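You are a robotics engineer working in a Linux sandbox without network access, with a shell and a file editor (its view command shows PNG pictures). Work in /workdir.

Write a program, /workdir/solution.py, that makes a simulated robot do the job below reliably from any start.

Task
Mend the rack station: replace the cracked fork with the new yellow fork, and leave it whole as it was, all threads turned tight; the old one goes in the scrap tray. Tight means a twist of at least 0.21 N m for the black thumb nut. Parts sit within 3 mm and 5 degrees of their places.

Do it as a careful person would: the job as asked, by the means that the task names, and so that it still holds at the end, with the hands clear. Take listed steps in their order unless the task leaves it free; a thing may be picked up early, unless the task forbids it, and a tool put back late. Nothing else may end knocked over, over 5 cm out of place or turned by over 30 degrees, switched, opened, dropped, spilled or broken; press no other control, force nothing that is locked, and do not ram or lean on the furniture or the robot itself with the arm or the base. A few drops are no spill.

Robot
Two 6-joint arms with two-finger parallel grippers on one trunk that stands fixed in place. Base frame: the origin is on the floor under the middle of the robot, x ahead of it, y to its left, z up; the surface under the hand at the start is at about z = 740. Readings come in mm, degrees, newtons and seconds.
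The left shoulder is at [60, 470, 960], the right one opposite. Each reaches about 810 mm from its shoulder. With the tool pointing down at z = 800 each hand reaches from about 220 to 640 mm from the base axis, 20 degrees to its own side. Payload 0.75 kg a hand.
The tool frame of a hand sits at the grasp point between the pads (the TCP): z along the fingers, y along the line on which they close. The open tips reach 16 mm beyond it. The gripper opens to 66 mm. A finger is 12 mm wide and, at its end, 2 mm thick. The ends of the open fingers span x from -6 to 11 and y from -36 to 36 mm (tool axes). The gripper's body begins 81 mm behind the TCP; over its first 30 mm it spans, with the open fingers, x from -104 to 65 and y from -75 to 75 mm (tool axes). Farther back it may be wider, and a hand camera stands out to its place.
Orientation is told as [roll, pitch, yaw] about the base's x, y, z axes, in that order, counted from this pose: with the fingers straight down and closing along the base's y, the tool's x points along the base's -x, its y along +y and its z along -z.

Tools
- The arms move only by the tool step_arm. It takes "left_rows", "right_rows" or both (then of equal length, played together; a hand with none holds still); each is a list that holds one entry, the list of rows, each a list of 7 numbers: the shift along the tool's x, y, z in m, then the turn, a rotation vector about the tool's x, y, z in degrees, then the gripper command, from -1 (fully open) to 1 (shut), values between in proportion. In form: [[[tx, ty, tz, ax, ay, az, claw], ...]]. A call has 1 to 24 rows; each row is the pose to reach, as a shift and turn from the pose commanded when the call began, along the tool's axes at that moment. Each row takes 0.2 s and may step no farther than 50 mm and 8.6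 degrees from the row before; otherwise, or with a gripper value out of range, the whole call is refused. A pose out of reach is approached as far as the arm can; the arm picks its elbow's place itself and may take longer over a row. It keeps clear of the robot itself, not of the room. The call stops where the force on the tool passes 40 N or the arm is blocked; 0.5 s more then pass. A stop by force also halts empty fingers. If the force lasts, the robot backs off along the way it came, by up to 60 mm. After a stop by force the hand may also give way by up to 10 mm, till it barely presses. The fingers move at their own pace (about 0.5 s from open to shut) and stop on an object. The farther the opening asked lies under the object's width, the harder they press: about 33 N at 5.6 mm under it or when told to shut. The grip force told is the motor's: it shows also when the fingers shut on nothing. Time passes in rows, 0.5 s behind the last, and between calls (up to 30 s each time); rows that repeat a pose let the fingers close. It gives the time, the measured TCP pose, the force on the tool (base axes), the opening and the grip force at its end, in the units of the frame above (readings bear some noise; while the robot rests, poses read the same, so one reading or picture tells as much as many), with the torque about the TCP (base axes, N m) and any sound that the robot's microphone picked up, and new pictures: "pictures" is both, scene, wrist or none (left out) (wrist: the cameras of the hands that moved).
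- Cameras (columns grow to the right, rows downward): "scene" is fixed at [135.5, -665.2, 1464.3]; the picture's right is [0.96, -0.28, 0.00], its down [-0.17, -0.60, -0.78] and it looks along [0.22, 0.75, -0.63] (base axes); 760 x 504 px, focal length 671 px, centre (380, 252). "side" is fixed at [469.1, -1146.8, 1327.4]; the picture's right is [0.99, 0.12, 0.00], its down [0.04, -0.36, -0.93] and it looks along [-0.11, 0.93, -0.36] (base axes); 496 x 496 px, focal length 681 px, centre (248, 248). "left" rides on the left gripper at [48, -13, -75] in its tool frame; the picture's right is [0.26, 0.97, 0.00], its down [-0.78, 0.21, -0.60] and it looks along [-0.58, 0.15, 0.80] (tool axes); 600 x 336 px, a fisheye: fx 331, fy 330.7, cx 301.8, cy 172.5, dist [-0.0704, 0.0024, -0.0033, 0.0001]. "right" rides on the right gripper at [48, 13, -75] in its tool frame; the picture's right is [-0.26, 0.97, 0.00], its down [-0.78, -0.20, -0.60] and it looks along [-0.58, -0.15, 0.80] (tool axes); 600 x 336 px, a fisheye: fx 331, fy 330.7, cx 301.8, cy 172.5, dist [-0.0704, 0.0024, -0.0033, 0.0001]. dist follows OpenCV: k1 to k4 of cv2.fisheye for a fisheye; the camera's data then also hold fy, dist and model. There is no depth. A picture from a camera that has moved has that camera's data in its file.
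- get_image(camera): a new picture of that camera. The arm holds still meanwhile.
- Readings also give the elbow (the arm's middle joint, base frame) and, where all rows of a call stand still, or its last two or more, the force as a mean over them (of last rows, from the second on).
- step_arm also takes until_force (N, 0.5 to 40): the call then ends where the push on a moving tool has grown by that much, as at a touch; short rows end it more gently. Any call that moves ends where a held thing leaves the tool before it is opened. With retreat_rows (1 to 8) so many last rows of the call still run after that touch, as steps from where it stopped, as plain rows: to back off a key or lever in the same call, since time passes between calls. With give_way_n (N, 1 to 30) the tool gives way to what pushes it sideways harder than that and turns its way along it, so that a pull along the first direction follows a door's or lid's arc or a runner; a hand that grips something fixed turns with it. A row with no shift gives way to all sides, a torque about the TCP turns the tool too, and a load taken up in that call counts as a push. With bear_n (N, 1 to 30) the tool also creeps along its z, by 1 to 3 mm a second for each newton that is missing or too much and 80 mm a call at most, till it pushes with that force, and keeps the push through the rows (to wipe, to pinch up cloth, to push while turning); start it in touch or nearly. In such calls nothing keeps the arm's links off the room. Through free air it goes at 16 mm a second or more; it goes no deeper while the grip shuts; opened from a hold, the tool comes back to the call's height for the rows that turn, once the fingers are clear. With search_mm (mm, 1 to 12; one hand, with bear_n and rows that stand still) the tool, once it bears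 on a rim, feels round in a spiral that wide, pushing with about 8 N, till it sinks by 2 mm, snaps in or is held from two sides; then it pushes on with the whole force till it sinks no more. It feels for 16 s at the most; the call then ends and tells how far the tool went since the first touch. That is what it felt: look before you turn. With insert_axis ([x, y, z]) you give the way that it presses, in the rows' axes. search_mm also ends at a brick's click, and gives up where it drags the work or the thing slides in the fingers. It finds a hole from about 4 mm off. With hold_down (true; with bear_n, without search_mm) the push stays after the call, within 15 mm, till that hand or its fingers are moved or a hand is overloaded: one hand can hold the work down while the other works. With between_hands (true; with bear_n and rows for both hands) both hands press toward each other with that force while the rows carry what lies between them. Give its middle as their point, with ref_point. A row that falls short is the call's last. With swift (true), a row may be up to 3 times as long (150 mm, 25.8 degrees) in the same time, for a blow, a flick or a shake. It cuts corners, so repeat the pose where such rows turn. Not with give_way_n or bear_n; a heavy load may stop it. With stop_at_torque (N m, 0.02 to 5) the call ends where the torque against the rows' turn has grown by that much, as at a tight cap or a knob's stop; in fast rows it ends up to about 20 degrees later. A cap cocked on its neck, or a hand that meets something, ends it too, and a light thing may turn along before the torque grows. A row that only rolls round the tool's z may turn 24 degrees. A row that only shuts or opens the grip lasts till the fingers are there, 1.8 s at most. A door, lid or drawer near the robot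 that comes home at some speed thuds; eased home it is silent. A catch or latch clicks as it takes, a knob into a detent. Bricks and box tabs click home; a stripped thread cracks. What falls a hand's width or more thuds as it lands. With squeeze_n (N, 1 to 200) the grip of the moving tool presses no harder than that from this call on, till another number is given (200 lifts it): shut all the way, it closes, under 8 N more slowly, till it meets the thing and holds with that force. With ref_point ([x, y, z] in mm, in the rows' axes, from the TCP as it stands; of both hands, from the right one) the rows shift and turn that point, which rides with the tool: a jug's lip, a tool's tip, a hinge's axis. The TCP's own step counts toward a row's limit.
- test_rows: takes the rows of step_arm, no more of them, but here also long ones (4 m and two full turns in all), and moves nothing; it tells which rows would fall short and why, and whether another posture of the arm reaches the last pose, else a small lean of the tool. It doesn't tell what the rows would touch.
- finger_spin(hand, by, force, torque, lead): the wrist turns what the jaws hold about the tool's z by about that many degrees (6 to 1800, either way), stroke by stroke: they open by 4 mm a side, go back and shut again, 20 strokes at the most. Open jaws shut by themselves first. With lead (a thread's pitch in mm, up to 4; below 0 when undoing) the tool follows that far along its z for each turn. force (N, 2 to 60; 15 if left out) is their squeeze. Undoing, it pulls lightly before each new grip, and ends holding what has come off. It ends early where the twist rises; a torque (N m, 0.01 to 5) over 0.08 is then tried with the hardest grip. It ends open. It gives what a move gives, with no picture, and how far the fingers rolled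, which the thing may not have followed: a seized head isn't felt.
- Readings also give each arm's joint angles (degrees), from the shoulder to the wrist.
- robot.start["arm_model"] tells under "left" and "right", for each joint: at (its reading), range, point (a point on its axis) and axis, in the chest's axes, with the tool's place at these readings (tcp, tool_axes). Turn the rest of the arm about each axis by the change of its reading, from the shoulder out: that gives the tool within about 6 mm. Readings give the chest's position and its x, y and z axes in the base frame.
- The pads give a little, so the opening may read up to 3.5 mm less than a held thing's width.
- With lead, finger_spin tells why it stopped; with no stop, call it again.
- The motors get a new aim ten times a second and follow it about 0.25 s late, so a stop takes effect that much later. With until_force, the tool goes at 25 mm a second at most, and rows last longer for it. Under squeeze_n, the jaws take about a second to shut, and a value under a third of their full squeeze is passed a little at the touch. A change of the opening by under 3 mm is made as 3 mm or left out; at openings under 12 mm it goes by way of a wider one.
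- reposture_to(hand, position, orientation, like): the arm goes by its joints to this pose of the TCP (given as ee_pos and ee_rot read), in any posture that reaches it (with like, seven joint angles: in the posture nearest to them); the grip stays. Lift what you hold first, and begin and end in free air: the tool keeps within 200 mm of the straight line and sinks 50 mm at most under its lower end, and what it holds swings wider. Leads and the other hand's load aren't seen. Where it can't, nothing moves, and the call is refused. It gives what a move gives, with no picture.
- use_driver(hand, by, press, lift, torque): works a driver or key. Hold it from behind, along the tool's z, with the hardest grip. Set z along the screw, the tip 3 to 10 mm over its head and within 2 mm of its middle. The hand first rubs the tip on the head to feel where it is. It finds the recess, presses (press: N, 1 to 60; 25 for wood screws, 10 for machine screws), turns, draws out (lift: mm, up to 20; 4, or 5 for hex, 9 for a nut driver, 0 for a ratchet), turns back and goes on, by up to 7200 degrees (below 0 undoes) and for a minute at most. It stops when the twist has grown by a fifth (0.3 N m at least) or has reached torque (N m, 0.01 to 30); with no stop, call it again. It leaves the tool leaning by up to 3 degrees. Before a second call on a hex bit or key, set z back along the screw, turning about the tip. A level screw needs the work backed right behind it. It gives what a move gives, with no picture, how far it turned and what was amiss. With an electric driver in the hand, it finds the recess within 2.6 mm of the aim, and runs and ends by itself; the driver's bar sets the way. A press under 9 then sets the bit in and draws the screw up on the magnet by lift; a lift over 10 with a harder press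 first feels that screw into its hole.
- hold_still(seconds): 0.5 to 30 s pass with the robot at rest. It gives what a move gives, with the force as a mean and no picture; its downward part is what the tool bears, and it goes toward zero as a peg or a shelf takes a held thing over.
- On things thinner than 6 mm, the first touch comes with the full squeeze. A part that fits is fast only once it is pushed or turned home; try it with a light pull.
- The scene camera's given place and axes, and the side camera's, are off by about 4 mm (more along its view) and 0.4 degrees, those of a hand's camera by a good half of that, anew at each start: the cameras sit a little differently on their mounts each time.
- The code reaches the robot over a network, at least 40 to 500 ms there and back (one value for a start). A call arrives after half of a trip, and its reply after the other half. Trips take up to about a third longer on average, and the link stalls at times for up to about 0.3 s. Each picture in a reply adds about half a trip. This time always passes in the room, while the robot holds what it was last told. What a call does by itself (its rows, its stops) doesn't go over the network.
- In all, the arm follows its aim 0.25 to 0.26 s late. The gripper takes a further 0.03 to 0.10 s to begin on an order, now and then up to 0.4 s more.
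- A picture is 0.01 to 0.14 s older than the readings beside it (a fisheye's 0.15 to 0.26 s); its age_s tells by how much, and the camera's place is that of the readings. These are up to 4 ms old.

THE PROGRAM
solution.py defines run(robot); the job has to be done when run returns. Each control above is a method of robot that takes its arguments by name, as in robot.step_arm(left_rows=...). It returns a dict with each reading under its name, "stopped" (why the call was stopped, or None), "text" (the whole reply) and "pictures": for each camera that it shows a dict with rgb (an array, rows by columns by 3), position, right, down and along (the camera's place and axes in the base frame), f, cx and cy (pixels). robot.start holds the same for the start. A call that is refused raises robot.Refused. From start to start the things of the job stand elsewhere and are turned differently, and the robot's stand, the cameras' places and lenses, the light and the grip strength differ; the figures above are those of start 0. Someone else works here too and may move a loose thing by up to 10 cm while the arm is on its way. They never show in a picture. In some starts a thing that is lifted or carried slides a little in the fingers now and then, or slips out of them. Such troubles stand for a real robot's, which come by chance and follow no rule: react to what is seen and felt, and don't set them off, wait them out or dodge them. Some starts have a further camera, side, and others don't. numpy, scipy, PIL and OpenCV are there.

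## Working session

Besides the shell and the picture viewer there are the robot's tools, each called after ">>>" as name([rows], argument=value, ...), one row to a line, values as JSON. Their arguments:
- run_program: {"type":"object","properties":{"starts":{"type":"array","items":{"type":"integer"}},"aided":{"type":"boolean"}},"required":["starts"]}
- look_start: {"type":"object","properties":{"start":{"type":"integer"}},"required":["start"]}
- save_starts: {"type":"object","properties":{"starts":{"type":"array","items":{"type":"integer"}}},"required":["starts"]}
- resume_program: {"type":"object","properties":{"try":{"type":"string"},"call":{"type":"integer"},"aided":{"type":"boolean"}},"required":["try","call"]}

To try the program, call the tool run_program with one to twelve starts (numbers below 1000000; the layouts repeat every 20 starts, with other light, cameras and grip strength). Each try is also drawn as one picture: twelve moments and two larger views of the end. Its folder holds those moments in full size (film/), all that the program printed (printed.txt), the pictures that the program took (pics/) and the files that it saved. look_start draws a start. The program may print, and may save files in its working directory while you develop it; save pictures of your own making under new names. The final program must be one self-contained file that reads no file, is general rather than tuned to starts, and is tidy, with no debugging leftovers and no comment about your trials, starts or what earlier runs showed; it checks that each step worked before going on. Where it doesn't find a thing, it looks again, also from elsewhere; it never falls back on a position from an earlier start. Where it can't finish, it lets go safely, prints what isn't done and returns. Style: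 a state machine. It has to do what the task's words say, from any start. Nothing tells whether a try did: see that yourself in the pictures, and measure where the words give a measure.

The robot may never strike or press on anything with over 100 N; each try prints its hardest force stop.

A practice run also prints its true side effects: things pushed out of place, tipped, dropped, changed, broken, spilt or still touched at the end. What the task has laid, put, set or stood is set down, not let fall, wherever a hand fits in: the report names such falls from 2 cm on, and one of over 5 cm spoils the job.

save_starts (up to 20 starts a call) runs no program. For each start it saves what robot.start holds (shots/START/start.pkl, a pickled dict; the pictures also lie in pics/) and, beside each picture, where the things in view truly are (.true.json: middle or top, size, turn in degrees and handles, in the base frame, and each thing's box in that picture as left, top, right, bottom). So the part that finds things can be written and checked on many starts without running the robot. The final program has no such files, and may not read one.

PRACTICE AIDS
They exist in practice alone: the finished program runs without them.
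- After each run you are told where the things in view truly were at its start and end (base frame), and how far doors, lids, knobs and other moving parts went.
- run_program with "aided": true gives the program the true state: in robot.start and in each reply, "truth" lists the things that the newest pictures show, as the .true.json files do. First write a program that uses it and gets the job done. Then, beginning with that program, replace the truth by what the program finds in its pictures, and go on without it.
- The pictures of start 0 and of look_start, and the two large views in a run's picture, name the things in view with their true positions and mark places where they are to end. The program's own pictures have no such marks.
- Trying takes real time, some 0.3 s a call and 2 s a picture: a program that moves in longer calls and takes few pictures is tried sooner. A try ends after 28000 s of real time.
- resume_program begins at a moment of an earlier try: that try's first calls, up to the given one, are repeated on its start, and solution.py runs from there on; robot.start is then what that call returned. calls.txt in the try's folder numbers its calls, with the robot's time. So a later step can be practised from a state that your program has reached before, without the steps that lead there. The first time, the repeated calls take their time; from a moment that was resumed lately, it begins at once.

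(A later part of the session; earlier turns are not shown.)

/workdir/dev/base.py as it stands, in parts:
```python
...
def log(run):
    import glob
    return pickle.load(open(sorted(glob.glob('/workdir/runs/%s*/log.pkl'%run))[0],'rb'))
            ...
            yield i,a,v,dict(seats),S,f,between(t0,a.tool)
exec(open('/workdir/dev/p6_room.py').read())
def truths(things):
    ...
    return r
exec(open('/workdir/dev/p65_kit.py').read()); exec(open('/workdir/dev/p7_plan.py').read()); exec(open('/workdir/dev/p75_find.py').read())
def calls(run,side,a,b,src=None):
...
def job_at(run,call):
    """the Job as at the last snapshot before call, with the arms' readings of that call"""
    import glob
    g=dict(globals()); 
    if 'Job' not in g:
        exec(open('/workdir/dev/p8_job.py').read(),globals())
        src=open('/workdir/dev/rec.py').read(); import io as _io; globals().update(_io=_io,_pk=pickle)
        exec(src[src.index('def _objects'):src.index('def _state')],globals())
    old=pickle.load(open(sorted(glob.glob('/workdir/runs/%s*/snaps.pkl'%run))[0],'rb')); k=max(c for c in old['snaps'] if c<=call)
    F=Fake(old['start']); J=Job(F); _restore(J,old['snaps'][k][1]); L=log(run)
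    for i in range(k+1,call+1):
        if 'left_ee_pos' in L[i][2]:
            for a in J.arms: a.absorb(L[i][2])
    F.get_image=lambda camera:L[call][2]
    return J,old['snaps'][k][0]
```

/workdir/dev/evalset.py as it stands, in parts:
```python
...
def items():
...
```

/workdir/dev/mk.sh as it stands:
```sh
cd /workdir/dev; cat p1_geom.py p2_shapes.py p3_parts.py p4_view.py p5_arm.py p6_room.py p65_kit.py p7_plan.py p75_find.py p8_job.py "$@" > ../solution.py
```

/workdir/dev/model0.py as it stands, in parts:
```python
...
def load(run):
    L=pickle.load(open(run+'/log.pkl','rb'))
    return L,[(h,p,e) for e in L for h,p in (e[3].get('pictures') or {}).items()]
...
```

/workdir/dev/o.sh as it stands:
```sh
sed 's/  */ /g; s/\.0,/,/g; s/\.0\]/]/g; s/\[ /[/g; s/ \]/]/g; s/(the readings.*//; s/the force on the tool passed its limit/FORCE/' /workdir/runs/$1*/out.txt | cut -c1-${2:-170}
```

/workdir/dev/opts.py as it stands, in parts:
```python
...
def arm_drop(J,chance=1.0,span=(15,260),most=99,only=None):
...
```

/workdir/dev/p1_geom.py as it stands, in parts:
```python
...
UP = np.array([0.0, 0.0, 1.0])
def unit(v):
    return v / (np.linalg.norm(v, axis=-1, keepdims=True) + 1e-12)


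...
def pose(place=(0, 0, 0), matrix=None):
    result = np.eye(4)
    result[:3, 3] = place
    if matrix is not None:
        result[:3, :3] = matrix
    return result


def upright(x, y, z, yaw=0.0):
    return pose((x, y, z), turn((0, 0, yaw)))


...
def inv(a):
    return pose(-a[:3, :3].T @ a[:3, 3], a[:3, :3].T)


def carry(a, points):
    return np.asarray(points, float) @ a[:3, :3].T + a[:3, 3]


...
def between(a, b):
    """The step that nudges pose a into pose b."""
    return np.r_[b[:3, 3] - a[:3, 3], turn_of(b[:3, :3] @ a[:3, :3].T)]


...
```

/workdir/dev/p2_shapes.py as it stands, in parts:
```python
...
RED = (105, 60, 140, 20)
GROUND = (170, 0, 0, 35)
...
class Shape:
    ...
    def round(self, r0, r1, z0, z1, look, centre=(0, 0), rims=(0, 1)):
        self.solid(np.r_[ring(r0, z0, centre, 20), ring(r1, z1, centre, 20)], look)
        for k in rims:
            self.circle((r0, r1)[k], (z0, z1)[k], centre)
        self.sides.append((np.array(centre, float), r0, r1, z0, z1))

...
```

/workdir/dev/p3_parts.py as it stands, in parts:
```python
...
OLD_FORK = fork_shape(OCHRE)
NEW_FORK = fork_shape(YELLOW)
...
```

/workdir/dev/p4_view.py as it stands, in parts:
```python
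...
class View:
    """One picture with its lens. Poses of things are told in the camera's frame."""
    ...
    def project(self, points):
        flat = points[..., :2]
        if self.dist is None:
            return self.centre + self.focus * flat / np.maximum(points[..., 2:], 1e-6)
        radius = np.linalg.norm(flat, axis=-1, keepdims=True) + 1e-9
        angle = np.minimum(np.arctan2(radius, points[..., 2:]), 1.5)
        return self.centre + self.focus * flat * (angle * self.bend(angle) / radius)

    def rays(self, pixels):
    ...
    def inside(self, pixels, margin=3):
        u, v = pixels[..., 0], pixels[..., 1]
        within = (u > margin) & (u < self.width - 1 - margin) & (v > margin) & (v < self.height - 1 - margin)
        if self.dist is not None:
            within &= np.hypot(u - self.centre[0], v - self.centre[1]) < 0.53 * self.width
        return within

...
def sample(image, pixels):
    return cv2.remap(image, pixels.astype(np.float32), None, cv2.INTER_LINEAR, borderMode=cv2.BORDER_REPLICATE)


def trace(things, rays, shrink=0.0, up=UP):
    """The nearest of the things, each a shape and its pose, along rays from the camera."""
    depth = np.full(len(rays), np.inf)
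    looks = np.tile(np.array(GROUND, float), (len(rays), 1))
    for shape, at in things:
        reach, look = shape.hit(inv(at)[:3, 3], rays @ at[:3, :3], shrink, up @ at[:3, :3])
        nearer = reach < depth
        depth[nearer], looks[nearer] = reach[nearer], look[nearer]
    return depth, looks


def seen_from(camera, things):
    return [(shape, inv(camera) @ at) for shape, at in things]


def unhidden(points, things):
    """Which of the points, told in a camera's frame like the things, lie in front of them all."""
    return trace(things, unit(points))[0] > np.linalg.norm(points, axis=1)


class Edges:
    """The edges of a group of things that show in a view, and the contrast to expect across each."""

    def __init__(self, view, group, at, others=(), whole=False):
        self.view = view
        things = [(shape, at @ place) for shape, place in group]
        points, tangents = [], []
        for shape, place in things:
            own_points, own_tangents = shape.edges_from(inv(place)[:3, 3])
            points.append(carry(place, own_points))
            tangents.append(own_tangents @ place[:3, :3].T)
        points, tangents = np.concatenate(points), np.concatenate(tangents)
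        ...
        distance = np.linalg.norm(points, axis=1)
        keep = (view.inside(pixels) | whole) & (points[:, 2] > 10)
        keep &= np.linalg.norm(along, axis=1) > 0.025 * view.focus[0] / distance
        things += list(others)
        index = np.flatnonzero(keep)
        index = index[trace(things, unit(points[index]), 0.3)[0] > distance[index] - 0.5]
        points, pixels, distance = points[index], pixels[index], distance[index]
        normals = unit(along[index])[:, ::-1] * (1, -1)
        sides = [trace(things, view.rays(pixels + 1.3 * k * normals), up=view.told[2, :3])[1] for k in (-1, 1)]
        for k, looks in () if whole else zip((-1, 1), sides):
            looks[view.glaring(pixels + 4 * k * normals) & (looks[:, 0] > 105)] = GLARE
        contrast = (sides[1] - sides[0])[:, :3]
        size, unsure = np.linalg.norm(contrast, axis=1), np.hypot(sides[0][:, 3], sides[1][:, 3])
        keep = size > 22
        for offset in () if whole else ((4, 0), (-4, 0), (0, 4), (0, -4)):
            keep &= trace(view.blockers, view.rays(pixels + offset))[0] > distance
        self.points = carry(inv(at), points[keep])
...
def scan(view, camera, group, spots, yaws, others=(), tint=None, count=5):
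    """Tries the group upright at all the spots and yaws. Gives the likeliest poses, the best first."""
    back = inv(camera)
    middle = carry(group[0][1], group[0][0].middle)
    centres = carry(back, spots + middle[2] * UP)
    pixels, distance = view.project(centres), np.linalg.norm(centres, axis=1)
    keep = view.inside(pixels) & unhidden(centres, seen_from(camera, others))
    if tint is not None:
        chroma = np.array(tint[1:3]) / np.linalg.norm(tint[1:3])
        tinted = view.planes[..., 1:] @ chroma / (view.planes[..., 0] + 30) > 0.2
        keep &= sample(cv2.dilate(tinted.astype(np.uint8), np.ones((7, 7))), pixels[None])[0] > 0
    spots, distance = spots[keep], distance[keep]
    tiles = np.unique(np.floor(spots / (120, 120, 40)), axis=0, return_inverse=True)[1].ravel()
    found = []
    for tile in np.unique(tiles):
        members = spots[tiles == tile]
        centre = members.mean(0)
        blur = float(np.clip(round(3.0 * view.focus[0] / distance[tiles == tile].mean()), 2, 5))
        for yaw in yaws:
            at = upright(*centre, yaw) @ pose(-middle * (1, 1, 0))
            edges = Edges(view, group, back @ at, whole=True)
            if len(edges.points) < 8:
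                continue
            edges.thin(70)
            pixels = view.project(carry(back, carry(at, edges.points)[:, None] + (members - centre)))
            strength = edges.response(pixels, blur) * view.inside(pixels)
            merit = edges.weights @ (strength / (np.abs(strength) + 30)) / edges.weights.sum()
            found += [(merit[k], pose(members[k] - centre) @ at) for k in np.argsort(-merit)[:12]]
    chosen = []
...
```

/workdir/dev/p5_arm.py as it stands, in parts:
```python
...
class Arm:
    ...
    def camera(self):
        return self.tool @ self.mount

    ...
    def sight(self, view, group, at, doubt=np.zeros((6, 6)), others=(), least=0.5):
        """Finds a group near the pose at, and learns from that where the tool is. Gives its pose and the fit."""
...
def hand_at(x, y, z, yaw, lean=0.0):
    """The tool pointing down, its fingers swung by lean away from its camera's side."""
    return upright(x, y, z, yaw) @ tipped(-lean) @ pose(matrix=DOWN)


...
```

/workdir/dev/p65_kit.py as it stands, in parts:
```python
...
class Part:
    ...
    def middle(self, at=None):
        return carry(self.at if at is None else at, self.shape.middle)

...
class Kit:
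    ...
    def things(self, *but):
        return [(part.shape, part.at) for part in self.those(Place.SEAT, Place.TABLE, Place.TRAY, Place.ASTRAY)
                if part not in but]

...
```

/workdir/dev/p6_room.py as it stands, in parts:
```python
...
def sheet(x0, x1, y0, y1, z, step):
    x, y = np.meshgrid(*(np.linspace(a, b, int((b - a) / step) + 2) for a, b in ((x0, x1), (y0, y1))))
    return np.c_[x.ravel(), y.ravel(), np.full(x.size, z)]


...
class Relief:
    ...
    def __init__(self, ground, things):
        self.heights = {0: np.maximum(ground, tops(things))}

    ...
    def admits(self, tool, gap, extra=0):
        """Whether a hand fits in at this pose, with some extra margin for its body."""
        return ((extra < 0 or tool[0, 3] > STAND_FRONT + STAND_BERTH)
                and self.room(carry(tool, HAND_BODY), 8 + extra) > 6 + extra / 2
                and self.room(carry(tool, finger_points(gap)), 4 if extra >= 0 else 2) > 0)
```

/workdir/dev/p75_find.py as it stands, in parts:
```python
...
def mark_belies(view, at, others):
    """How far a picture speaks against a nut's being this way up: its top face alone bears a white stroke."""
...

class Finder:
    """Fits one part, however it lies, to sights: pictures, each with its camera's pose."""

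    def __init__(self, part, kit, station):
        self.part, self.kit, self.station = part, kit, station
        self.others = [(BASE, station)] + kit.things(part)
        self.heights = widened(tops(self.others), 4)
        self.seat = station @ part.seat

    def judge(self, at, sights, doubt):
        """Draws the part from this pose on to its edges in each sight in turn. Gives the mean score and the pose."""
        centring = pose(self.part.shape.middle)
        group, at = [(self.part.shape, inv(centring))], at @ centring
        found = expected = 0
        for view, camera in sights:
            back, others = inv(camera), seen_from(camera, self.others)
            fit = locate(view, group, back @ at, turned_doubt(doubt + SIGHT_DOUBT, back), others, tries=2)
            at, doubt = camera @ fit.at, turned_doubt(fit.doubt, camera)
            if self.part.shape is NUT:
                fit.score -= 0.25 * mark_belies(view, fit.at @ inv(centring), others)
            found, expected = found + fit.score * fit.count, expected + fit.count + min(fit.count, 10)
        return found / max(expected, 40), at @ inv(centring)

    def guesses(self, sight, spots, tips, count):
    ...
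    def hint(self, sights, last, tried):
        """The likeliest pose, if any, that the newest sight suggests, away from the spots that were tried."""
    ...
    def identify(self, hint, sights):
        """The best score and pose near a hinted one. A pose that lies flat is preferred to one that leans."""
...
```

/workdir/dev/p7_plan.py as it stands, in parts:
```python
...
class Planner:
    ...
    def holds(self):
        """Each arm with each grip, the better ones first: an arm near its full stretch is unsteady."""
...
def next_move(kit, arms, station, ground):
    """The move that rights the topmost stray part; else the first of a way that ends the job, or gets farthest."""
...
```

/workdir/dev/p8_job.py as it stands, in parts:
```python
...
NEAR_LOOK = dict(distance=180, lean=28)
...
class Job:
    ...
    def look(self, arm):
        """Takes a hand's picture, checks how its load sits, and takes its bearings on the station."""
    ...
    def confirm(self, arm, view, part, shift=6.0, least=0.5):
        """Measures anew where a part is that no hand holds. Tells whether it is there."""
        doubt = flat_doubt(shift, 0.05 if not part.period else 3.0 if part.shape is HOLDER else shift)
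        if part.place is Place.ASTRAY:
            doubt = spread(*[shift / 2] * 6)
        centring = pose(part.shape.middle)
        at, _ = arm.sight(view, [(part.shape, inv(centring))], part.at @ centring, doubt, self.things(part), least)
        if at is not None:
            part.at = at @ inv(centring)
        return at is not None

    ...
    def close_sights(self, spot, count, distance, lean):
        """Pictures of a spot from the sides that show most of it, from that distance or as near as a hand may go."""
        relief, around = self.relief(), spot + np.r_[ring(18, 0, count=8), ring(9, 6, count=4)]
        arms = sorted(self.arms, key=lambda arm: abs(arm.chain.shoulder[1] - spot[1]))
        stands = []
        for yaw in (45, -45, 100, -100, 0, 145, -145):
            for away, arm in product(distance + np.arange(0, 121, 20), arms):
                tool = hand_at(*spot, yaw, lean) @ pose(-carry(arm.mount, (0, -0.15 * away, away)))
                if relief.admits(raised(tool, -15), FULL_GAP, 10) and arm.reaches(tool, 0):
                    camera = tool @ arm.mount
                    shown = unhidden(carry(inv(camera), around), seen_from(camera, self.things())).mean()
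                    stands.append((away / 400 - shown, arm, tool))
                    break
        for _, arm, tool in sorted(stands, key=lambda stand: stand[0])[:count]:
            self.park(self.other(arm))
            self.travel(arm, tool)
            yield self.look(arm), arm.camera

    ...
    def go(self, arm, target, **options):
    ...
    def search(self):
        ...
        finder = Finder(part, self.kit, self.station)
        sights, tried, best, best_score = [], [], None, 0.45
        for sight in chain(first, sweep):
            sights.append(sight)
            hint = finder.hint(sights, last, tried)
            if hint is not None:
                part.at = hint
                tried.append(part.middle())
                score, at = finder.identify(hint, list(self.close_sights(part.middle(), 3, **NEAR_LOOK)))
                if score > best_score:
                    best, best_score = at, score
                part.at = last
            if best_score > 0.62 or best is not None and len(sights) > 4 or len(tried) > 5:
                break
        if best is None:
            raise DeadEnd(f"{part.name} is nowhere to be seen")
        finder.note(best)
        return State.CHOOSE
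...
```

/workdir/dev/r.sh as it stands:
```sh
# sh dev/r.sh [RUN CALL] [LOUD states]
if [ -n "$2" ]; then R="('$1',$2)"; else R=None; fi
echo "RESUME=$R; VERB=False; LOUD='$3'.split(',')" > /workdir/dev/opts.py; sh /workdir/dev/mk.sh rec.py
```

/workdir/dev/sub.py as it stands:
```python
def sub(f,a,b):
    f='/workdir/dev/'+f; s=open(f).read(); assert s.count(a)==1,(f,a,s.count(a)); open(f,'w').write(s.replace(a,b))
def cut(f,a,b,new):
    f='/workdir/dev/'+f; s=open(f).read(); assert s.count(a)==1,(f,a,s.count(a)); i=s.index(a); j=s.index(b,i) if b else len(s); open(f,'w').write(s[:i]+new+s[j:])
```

```bash
cd /workdir && cat > /tmp/a.py <<'E'
exec(open('/workdir/dev/base.py').read())
import glob
def tone(view,at,others):
    pts=carry(at,sheet(-20,18,-24,24,14,6)); px=view.project(pts)
    ok=view.inside(px)&unhidden(pts,others+view.blockers)&(pts[:,2]>10)
    if ok.sum()<20: return None
    return np.median(sample(view.planes,px[None])[0][ok],axis=0)
rows=[]
for d in sorted(glob.glob('/workdir/runs/035_*')+glob.glob('/workdir/runs/040_*')+glob.glob('/workdir/runs/041_*')):
    run=d.split('/')[-1]; L=log(run); sn=pickle.load(open(d+'/snaps.pkl','rb'))['snaps']
    if not run.startswith('04'): continue
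    out={}
    for c,(st,_) in sorted(sn.items()):
        if st!='GRASP': continue
        J,_=job_at(run,c); m=J.move
        if m.part.shape not in (OLD_FORK,NEW_FORK): continue
        ks=[i for i in range(c-12,c) if L[i][0]=='get_image' and L[i][1]['camera']==m.arm.side][-3:-1]
        for i in ks:
            J,_=job_at(run,i)
            if J.move is None or J.move.part.name!=m.part.name: continue
            a=J.move.arm; v=J.look(a); t=tone(v,inv(a.camera)@J.move.part.at,seen_from(a.camera,J.things(J.move.part)))
            if t is not None: out.setdefault(m.part.name[4:7],[]).append('%d y%.2f r%.2f'%(t[0],t[1]/t[0],t[2]/t[1]))
    print(run,{k:v[:3] for k,v in out.items()})
E
python /tmp/a.py
```

```text
Traceback (most recent call last):
  File "/tmp/a.py", line 15, in <module>
    J,_=job_at(run,c); m=J.move
        ~~~~~~^^^^^^^
  File "<string>", line 58, in job_at
  File "<string>", line 14, in _restore
TypeError: Move.__init__() missing 1 required positional argument: 'opening'
```

```bash
cd /workdir && cat > /tmp/a.py <<'E'
exec(open('/workdir/dev/base.py').read())
import glob
# tone of the forks in all pictures of past runs, by the truth boxes
R={'cracked fork':[],'yellow fork':[]}
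for d in sorted(glob.glob('/workdir/runs/035_*')+glob.glob('/workdir/runs/04[01]_*')+glob.glob('/workdir/runs/034_*')):
    L=log(d.split('/')[-1]); out={k:[] for k in R}
    for e in L[::3]:
        if e is None or e[0]!='get_image': continue
        (cam,p),=e[2]['pictures'].items(); v=None
        for t in e[2].get('truth',[]):
            if t['name'] in R and t['tilt']<5 and t['centre'][2]<755:
                v=v or View(p); at=upright(*t['centre'][:2],t['centre'][2]-7,t['yaw']+90)@pose((30,0,0))
                pts=carry(inv(v.told)@at,sheet(-12,10,-16,16,14,6)); px=v.project(pts)
                if v.inside(px).all() and pts[:,2].min()>10:
                    c=sample(v.planes,px[None])[0]; c=c[c[:,1]>25]
                    if len(c)>25: c=np.median(c,0); out[t['name']].append((c[0],c[1]/c[0],c[2]/c[1]))
    print(d[-11:],*['| %s n%d L%s y%s r%s'%(k[:3],len(o),*[np.round(np.percentile(np.array(o)[:,j],[5,95]),2 if j else 0) for j in range(3)]) for k,o in out.items() if o])
E
python /tmp/a.py
```

```text
034_start10 | cra n7 L[147. 183.] y[0.5  0.53] r[0.56 0.64] | yel n8 L[188. 240.] y[0.19 0.79] r[-0.25  0.28]
034_start11 | cra n2 L[143. 150.] y[0.53 0.57] r[0.59 0.61] | yel n3 L[176. 201.] y[0.77 0.92] r[0.27 0.32]
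/034_start3 | cra n4 L[136. 179.] y[0.54 0.56] r[0.59 0.64] | yel n5 L[197. 222.] y[0.67 0.77] r[0.11 0.28]
/034_start4 | cra n4 L[104. 174.] y[0.53 0.64] r[0.57 0.91] | yel n1 L[208. 208.] y[0.52 0.52] r[0.09 0.09]
/034_start8 | cra n11 L[130. 170.] y[0.44 0.55] r[0.5  0.58] | yel n6 L[201. 242.] y[0.33 0.73] r[0.   0.18]
/034_start9 | cra n4 L[ 91. 136.] y[0.56 0.64] r[0.61 0.82] | yel n4 L[163. 227.] y[0.63 0.97] r[0.06 0.33]
035_start12 | cra n2 L[ 81. 135.] y[0.42 0.51] r[0.57 0.6 ] | yel n5 L[191. 241.] y[0.36 0.73] r[0.01 0.34]
035_start13 | cra n10 L[125. 170.] y[0.47 0.52] r[0.58 0.62] | yel n5 L[165. 206.] y[0.78 0.96] r[0.23 0.3 ]
035_start15 | cra n6 L[122. 173.] y[0.6  0.61] r[0.61 0.63] | yel n9 L[182. 235.] y[0.5  0.97] r[0.03 0.37]
035_start16 | cra n2 L[138. 151.] y[0.45 0.49] r[0.61 0.62] | yel n6 L[123. 190.] y[0.53 0.94] r[0.29 0.35]
035_start17 | cra n3 L[168. 191.] y[0.57 0.58] r[0.58 0.62] | yel n5 L[166. 239.] y[0.39 0.96] r[0.03 0.37]
035_start18 | yel n2 L[195. 215.] y[0.67 0.92] r[0.22 0.3 ]
035_start19 | cra n3 L[135. 154.] y[0.48 0.49] r[0.64 0.66] | yel n6 L[179. 238.] y[0.32 0.77] r[0.05 0.31]
035_start21 | cra n8 L[135. 182.] y[0.49 0.54] r[0.62 0.68] | yel n3 L[230. 245.] y[0.26 0.56] r[0.   0.07]
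035_start22 | cra n3 L[ 94. 183.] y[0.52 0.63] r[0.55 1.76] | yel n5 L[190. 225.] y[0.38 0.81] r[0.09 0.29]
035_start23 | cra n3 L[138. 152.] y[0.56 0.57] r[0.57 0.62] | yel n2 L[207. 211.] y[0.57 0.58] r[0.2  0.22]
035_start25 | cra n6 L[115. 149.] y[0.52 0.57] r[0.68 0.7 ] | yel n5 L[169. 231.] y[0.43 0.89] r[0.14 0.37]
035_start34 | cra n11 L[ 91. 175.] y[0.53 0.7 ] r[0.59 1.23] | yel n6 L[156. 202.] y[0.44 0.87] r[0.09 0.37]
040_start13 | cra n7 L[ 78. 136.] y[0.48 0.66] r[0.59 0.78] | yel n5 L[178. 228.] y[0.59 0.94] r[0.06 0.32]
040_start15 | cra n6 L[122. 180.] y[0.56 0.92] r[0.49 0.7 ] | yel n7 L[177. 233.] y[0.52 0.97] r[0.04 0.38]
040_start17 | cra n2 L[122. 154.] y[0.6  0.65] r[0.61 0.62] | yel n6 L[183. 227.] y[0.35 0.93] r[0.07 0.38]
040_start21 | cra n8 L[140. 176.] y[0.49 0.53] r[0.65 0.68] | yel n7 L[214. 248.] y[0.17 0.59] r[0.   0.18]
040_start34 | cra n2 L[101. 129.] y[0.57 0.62] r[0.63 0.63] | yel n5 L[179. 207.] y[0.45 0.94] r[0.08 0.38]
/040_start9 | cra n5 L[ 94. 146.] y[0.58 0.71] r[0.59 0.73] | yel n5 L[161. 219.] y[0.54 0.96] r[0.14 0.34]
041_start34 | yel n4 L[ 94. 203.] y[0.44 0.77] r[0.1  0.66]
041_start40 | yel n9 L[195. 233.] y[0.39 0.82] r[0.02 0.24]
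041_start42 | cra n4 L[143. 165.] y[0.49 0.5 ] r[0.54 0.54] | yel n11 L[216. 241.] y[0.24 0.72] r[0.   0.17]
041_start43 | cra n7 L[129. 218.] y[0.47 0.66] r[0.35 1.38] | yel n10 L[222. 245.] y[0.26 0.64] r[0.   0.14]
041_start44 | yel n11 L[191. 233.] y[0.26 0.87] r[-0.09  0.22]
041_start46 | cra n28 L[116. 214.] y[0.5  1.06] r[0.22 0.61] | yel n41 L[156. 218.] y[0.48 1.  ] r[0.17 0.33]
```

```bash
cd /workdir
cat > /tmp/e.py <<'E'
exec(open('/workdir/dev/sub.py').read())
sub('p4_view.py','''def trace(things, rays, shrink=0.0, up=UP):
    """The nearest of the things, each a shape and its pose, along rays from the camera."""
    depth = np.full(len(rays), np.inf)
    looks = np.tile(np.array(GROUND, float), (len(rays), 1))''','''def trace(things, rays, shrink=0.0, up=UP, backdrop=GROUND):
    """The distance and look of the nearest of the things, each a shape and its pose, along rays from the camera."""
    depth = np.full(len(rays), np.inf)
    looks = np.tile(np.array(backdrop, float), (len(rays), 1))''')
sub('p4_view.py','def __init__(self, view, group, at, others=(), whole=False):','def __init__(self, view, group, at, others=(), whole=False, backdrop=GROUND):')
sub('p4_view.py','sides = [trace(things, view.rays(pixels + 1.3 * k * normals), up=view.told[2, :3])[1] for k in (-1, 1)]','sides = [trace(things, view.rays(pixels + 1.3 * k * normals), 0, view.told[2, :3], backdrop)[1] for k in (-1, 1)]')
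sub('p4_view.py','''    keep = view.inside(pixels) & unhidden(centres, seen_from(camera, others))
''','''    depth, behind = trace(seen_from(camera, others), unit(centres))
    keep = view.inside(pixels) & (depth > distance)
''')
sub('p4_view.py','''    spots, distance = spots[keep], distance[keep]
    tiles = np.unique(np.floor(spots / (120, 120, 40)), axis=0, return_inverse=True)[1].ravel()
''','''    spots, distance, on_red = spots[keep], distance[keep], behind[keep, 2] > RED[2] / 3
    tiles = np.unique(np.c_[np.floor(spots / (120, 120, 40)), on_red], axis=0, return_inverse=True)[1].ravel()
''')
sub('p4_view.py','edges = Edges(view, group, back @ at, whole=True)','edges = Edges(view, group, back @ at, whole=True, backdrop=RED if on_red[tiles == tile][0] else GROUND)')
sub('p75_find.py','''class Finder:''','''def hue_belies(view, at, others, cracked):
    """Whether a fork shows the other one's colour: the cracked one is the redder."""
    points = carry(at, sheet(-15, 15, -20, 20, 7, 6))
    pixels = view.project(points)
    shown = view.inside(pixels) & unhidden(points, others + view.blockers)
    _, yellowness, redness = sample(view.planes, pixels[None])[0][shown].sum(0)
    return shown.mean() > 0.5 and (redness > 0.46 * yellowness) != cracked


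class Finder:''')
sub('p75_find.py','''                fit.score -= 0.25 * mark_belies(view, fit.at @ inv(centring), others)
''','''                fit.score -= 0.25 * mark_belies(view, fit.at @ inv(centring), others)
            elif self.part.shape in (OLD_FORK, NEW_FORK):
                fit.score -= 0.4 * hue_belies(view, fit.at @ inv(centring), others, self.part.shape is OLD_FORK)
''')
sub('p6_room.py','4 if extra >= 0 else 2) > 0)','4 if extra >= 0 else 2) > min(extra, 0))')
sub('p8_job.py','''"""Measures anew where a part is that no hand holds. Tells whether it is there."""''','''"""Measures anew where a part is that no hand holds. Tells whether it is there, as far as the view shows."""''')
sub('p8_job.py','''        at, _ = arm.sight(view, [(part.shape, inv(centring))], part.at @ centring, doubt, self.things(part), least)
        if at is not None:
            part.at = at @ inv(centring)
        return at is not None''','''        at, fit = arm.sight(view, [(part.shape, inv(centring))], part.at @ centring, doubt, self.things(part), least)
        if at is not None:
            part.at = at @ inv(centring)
        return at is not None or fit.count < 12''')
sub('p8_job.py','''from that distance or as near as a hand may go."""''','''as near to that distance and lean as a hand may go."""''')
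sub('p8_job.py','''            for away, arm in product(distance + np.arange(0, 121, 20), arms):
                tool = hand_at(*spot, yaw, lean) @''','''            for less, away, arm in product((0, lean), distance + np.arange(0, 121, 20), arms):
                tool = hand_at(*spot, yaw, lean - less) @''')
sub('p8_job.py','stands.append((away / 400 - shown, arm, tool))','stands.append((away / 400 + less / 100 - shown, arm, tool))')
sub('p8_job.py','''                score, at = finder.identify(hint, list(self.close_sights(part.middle(), 3, **NEAR_LOOK)))
''','''                score, at = finder.identify(hint, [*self.close_sights(part.middle(), 3, **NEAR_LOOK), sight][:3])
''')
E
python /tmp/e.py; cat > /tmp/a.py <<'E'
exec(open('/workdir/dev/base.py').read())
run='041_start46'
S=[]
for c in (300,303):
    J,st=job_at(run,c); arm=J.arms[1]; S.append((J.look(arm),arm.camera)); part=J.kit.old_fork
    F=Finder(part,J.kit,J.station); h=F.hint(S[-1:],part.at,[]); print(None if h is None else between(J.station,h).round())
print(F.identify(h,S)[0])
S=[]
for c in (307,309,313):
    J,st=job_at(run,c); arm=J.arms[0]; S.append((J.look(arm),arm.camera))
J,st=job_at(run,300); F=Finder(J.kit.old_fork,J.kit,J.station)
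h=J.station@upright(42,242,0,76)@pose((30,0,0)); print('old as yellow',F.identify(h,S)[0])
F=Finder(J.kit.new_fork,J.kit,J.station); print('new',F.identify(h,S)[0])
J,st=job_at('041_start34',393); m=next_move(J.kit,J.arms,J.station,J.ground); print(m.part.name,m.goal,m.lay,m.opening)
E
python /tmp/a.py; sh dev/o.sh 041_start44 | tail -40; sh dev/o.sh 041_start42 | tail -30
```

```text
[   0. -197.    6.   -0.    0.   -0.]
120 hint 5 None 14s
123 hint 6 None 9s
130 hint 7 None 12s
134 hint 8 None 6s
137 hint 9 None 13s
141 hint 10 None 11s
145 hint 11 None 11s
149 hint 12 None 6s
151 hint 13 None 14s
155 hint 14 None 5s
160 hint 15 None 12s
164 hint 16 None 6s
166 hint 17 None 4s
166 SETBACK DeadEnd('the tool holder is nowhere to be seen')
166 truth ['empty tool holder [-166 -139 21] yaw 12 tilt 90', 'scrap tray [-15 -200 12] yaw -90 tilt 0']
166 RECOVER
166 SEARCH
176 hint 1 None 10s
176 hint 2 (array([-166, -139, 19]), 89) 11s
176 ident 0 0.00 [-166 -139 19] tip 89 true-belief [1 1 1] yaw -1 tilt 90/89 0s
182 hint 3 None 14s
183 hint 4 None 16s
184 hint 5 None 17s
188 hint 6 None 10s
196 hint 7 None 13s
199 hint 8 None 7s
202 hint 9 None 13s
206 hint 10 None 11s
210 hint 11 None 11s
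216 hint 12 None 6s
218 hint 13 None 14s
222 hint 14 None 4s
227 hint 15 None 11s
231 hint 16 None 6s
233 hint 17 None 4s
233 SETBACK DeadEnd('the tool holder is nowhere to be seen')
233 truth ['empty tool holder [-166 -139 21] yaw 12 tilt 90', 'scrap tray [-15 -200 12] yaw -90 tilt 0']
233 RECOVER
233 RETIRE
234 END t=1080 setbacks 28 ['the cracked fork', 'the yellow fork', 'the tool holder']
348 hint 16 None 6s
350 hint 17 None 5s
350 SETBACK DeadEnd('the cracked fork is nowhere to be seen')
350 truth ['clamp bar [-141 80 6] yaw -152 tilt 0', 'empty tool holder [-251 211 -12] yaw -149 tilt 167', 'cracked fork [-134 3 7] yaw -21 tilt 0']
350 RECOVER
350 SEARCH
358 hint 1 (array([-134, 3, 8]), 0) 6s
358 ident 0 0.00 [-134 3 8] tip 0 true-belief [1 0 -1] yaw 0 tilt 0/0 0s
358 hint 2 None 5s
360 hint 3 None 4s
361 hint 4 None 7s
363 hint 5 None 7s
365 hint 6 None 3s
372 hint 7 None 5s
377 hint 8 None 6s
379 hint 9 None 5s
383 hint 10 None 4s
388 hint 11 None 6s
391 hint 12 None 1s
395 hint 13 None 1s
399 hint 14 None 1s
403 hint 15 (array([-164, -107, 20]), 0) 6s
403 ident 0 0.00 [-164 -107 20] tip 0 true-belief [30 110 -14] yaw -35 tilt 0/0 0s
405 hint 16 None 5s
408 hint 17 None 4s
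408 SETBACK DeadEnd('the cracked fork is nowhere to be seen')
408 truth ['clamp bar [-141 80 6] yaw -152 tilt 0', 'empty tool holder [-251 211 -12] yaw -149 tilt 167', 'cracked fork [-134 3 7] yaw -21 tilt 0']
408 RECOVER
408 RETIRE
409 END t=1047 setbacks 29 ['the cracked fork', 'the yellow fork', 'the clamp bar', 'the left nut', 'the right nut', 'the tool holder']Traceback (most recent call last):
  File "/tmp/a.py", line 5, in <module>
    J,st=job_at(run,c); arm=J.arms[1]; S.append((J.look(arm),arm.camera)); part=J.kit.old_fork
         ~~~~~~^^^^^^^
  File "<string>", line 57, in job_at
IndexError: list index out of range
```

```bash
cd /workdir && sed -i "s/^run=/RR=/; s/job_at(run,/job_at(RR,/g" /tmp/a.py && python /tmp/a.py; sh dev/o.sh 041_start42 | grep -v "hint.*None" | head -50; sh dev/o.sh 041_start44 | grep -v "hint.*None" | head -20;
```

```text
[   0. -197.    6.   -0.    0.   -0.]
[   2. -195.    3.   -0.   -0.   -0.]
0.8138099974924732
old as yellow 0.28601997547538627
new 0.8267341964496768
the cracked fork Place.TRAY 180 63.0
12 == the tool holder left grip [0] ~0 551 SEAT -> TABLE [-166.9 278.3] t=21
31 held 0.63 221 [-9.7 0.8 -0.4 -0.6 -9.4 -0.6] true-belief [0 -1 -1] yaw -0 tilt 11/10
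31 DROP the tool holder at [-137 132 19]
33 SETBACK Setback('the tool holder has left the hand')
33 RECOVER
35 SEARCH
44 hint 1 (array([-147, 116, 62]), 1) 7s
49 see r 0.83 680 [-17. 3.1 -2.3 -0. 1.2 0.]
52 see l 0.84 230 [-2. -0.4 0.1 -0.4 0.3 -0.2]
54 ident 3 0.69 [-146 115 62] tip 1 true-belief [0 0 -1] yaw -1 tilt 0/1 16s
54 FOUND the tool holder TABLE
54 truth []
54 cpu 25.89
54 == the right nut right grip [] ~7 585 SEAT -> TABLE [-144.9 -203.3] t=122
131 == the left nut left grip [] ~0 555 SEAT -> TABLE [21.4 134.1] t=287
200 == the clamp bar left grip [2] ~14 547 SEAT -> TABLE [-54.2 122.7] t=421
222 DROP the clamp bar at [-22 54 120]
224 SETBACK Setback('the clamp bar has left the hand')
224 RECOVER
226 SEARCH
233 shows the cracked fork ['0.08/147', '0.20/285'] MISSING
233 shows the tool holder ['0.00/0', '0.02/284'] MISSING
233 truth ['clamp bar [-141 80 6] yaw -152 tilt 0', 'empty tool holder [-251 211 -12] yaw -149 tilt 167', 'cracked fork [-134 3 7] yaw -21 tilt 0']
233 SEARCH
241 hint 1 (array([-134, 3, 7]), 0) 5s
241 ident 0 0.00 [-134 3 7] tip 0 true-belief [1 0 -1] yaw 0 tilt 0/0 0s
288 hint 15 (array([-164, -107, 20]), 0) 6s
288 ident 0 0.00 [-164 -107 20] tip 0 true-belief [30 111 -13] yaw -35 tilt 0/0 0s
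293 SETBACK DeadEnd('the cracked fork is nowhere to be seen')
293 truth ['clamp bar [-141 80 6] yaw -152 tilt 0', 'empty tool holder [-251 211 -12] yaw -149 tilt 167', 'cracked fork [-134 3 7] yaw -21 tilt 0']
293 RECOVER
293 SEARCH
301 hint 1 (array([-134, 3, 8]), 0) 5s
301 ident 0 0.00 [-134 3 8] tip 0 true-belief [1 -1 -2] yaw 0 tilt 0/0 0s
346 hint 15 (array([-164, -107, 20]), 0) 6s
346 ident 0 0.00 [-164 -107 20] tip 0 true-belief [30 111 -14] yaw -35 tilt 0/0 0s
350 SETBACK DeadEnd('the cracked fork is nowhere to be seen')
350 truth ['clamp bar [-141 80 6] yaw -152 tilt 0', 'empty tool holder [-251 211 -12] yaw -149 tilt 167', 'cracked fork [-134 3 7] yaw -21 tilt 0']
350 RECOVER
350 SEARCH
358 hint 1 (array([-134, 3, 8]), 0) 6s
358 ident 0 0.00 [-134 3 8] tip 0 true-belief [1 0 -1] yaw 0 tilt 0/0 0s
403 hint 15 (array([-164, -107, 20]), 0) 6s
403 ident 0 0.00 [-164 -107 20] tip 0 true-belief [30 110 -14] yaw -35 tilt 0/0 0s
408 SETBACK DeadEnd('the cracked fork is nowhere to be seen')
408 truth ['clamp bar [-141 80 6] yaw -152 tilt 0', 'empty tool holder [-251 211 -12] yaw -149 tilt 167', 'cracked fork [-134 3 7] yaw -21 tilt 0']
408 RECOVER
408 RETIRE
409 END t=1047 setbacks 29 ['the cracked fork', 'the yellow fork', 'the clamp bar', 'the left nut', 'the right nut', 'the tool holder']
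9 == the tool holder right grip [0] ~0 551 SEAT -> TABLE [-149.9 -285.1] t=18
30 DROP the tool holder at [-126 -32 16]
32 SETBACK Setback('the tool holder has left the hand')
32 RECOVER
34 SEARCH
47 hint 2 (array([-166, -139, 19]), 89) 10s
47 ident 0 0.00 [-166 -139 19] tip 89 true-belief [1 1 1] yaw -1 tilt 90/89 0s
54 see l 0.69 892 [-0.4 -2.4 1.5 -0.4 -0.4 0.1]
70 see l 0.96 23 [2.9 3.3 -3.4 0.3 0.1 0.1]
81 see l 0.76 986 [0.1 -2.5 0.5 -0.1 0.4 -0.]
102 SETBACK DeadEnd('the tool holder is nowhere to be seen')
102 truth ['empty tool holder [-166 -139 21] yaw 12 tilt 90', 'scrap tray [-15 -200 12] yaw -90 tilt 0']
102 RECOVER
102 SEARCH
111 hint 2 (array([-167, -139, 19]), 89) 11s
111 ident 0 0.00 [-167 -139 19] tip 89 true-belief [1 1 1] yaw -1 tilt 90/89 0s
166 SETBACK DeadEnd('the tool holder is nowhere to be seen')
166 truth ['empty tool holder [-166 -139 21] yaw 12 tilt 90', 'scrap tray [-15 -200 12] yaw -90 tilt 0']
166 RECOVER
166 SEARCH
```

```bash
cd /workdir && sh dev/r.sh "" "" && cat dev/xdrop.py >> dev/opts.py && cat >> dev/opts.py <<'E'
SEED=3
def EXP(J): arm_drop(J,chance=.4,span=(15,230),most=2); J.run()
E
```

```text
(no output)
```

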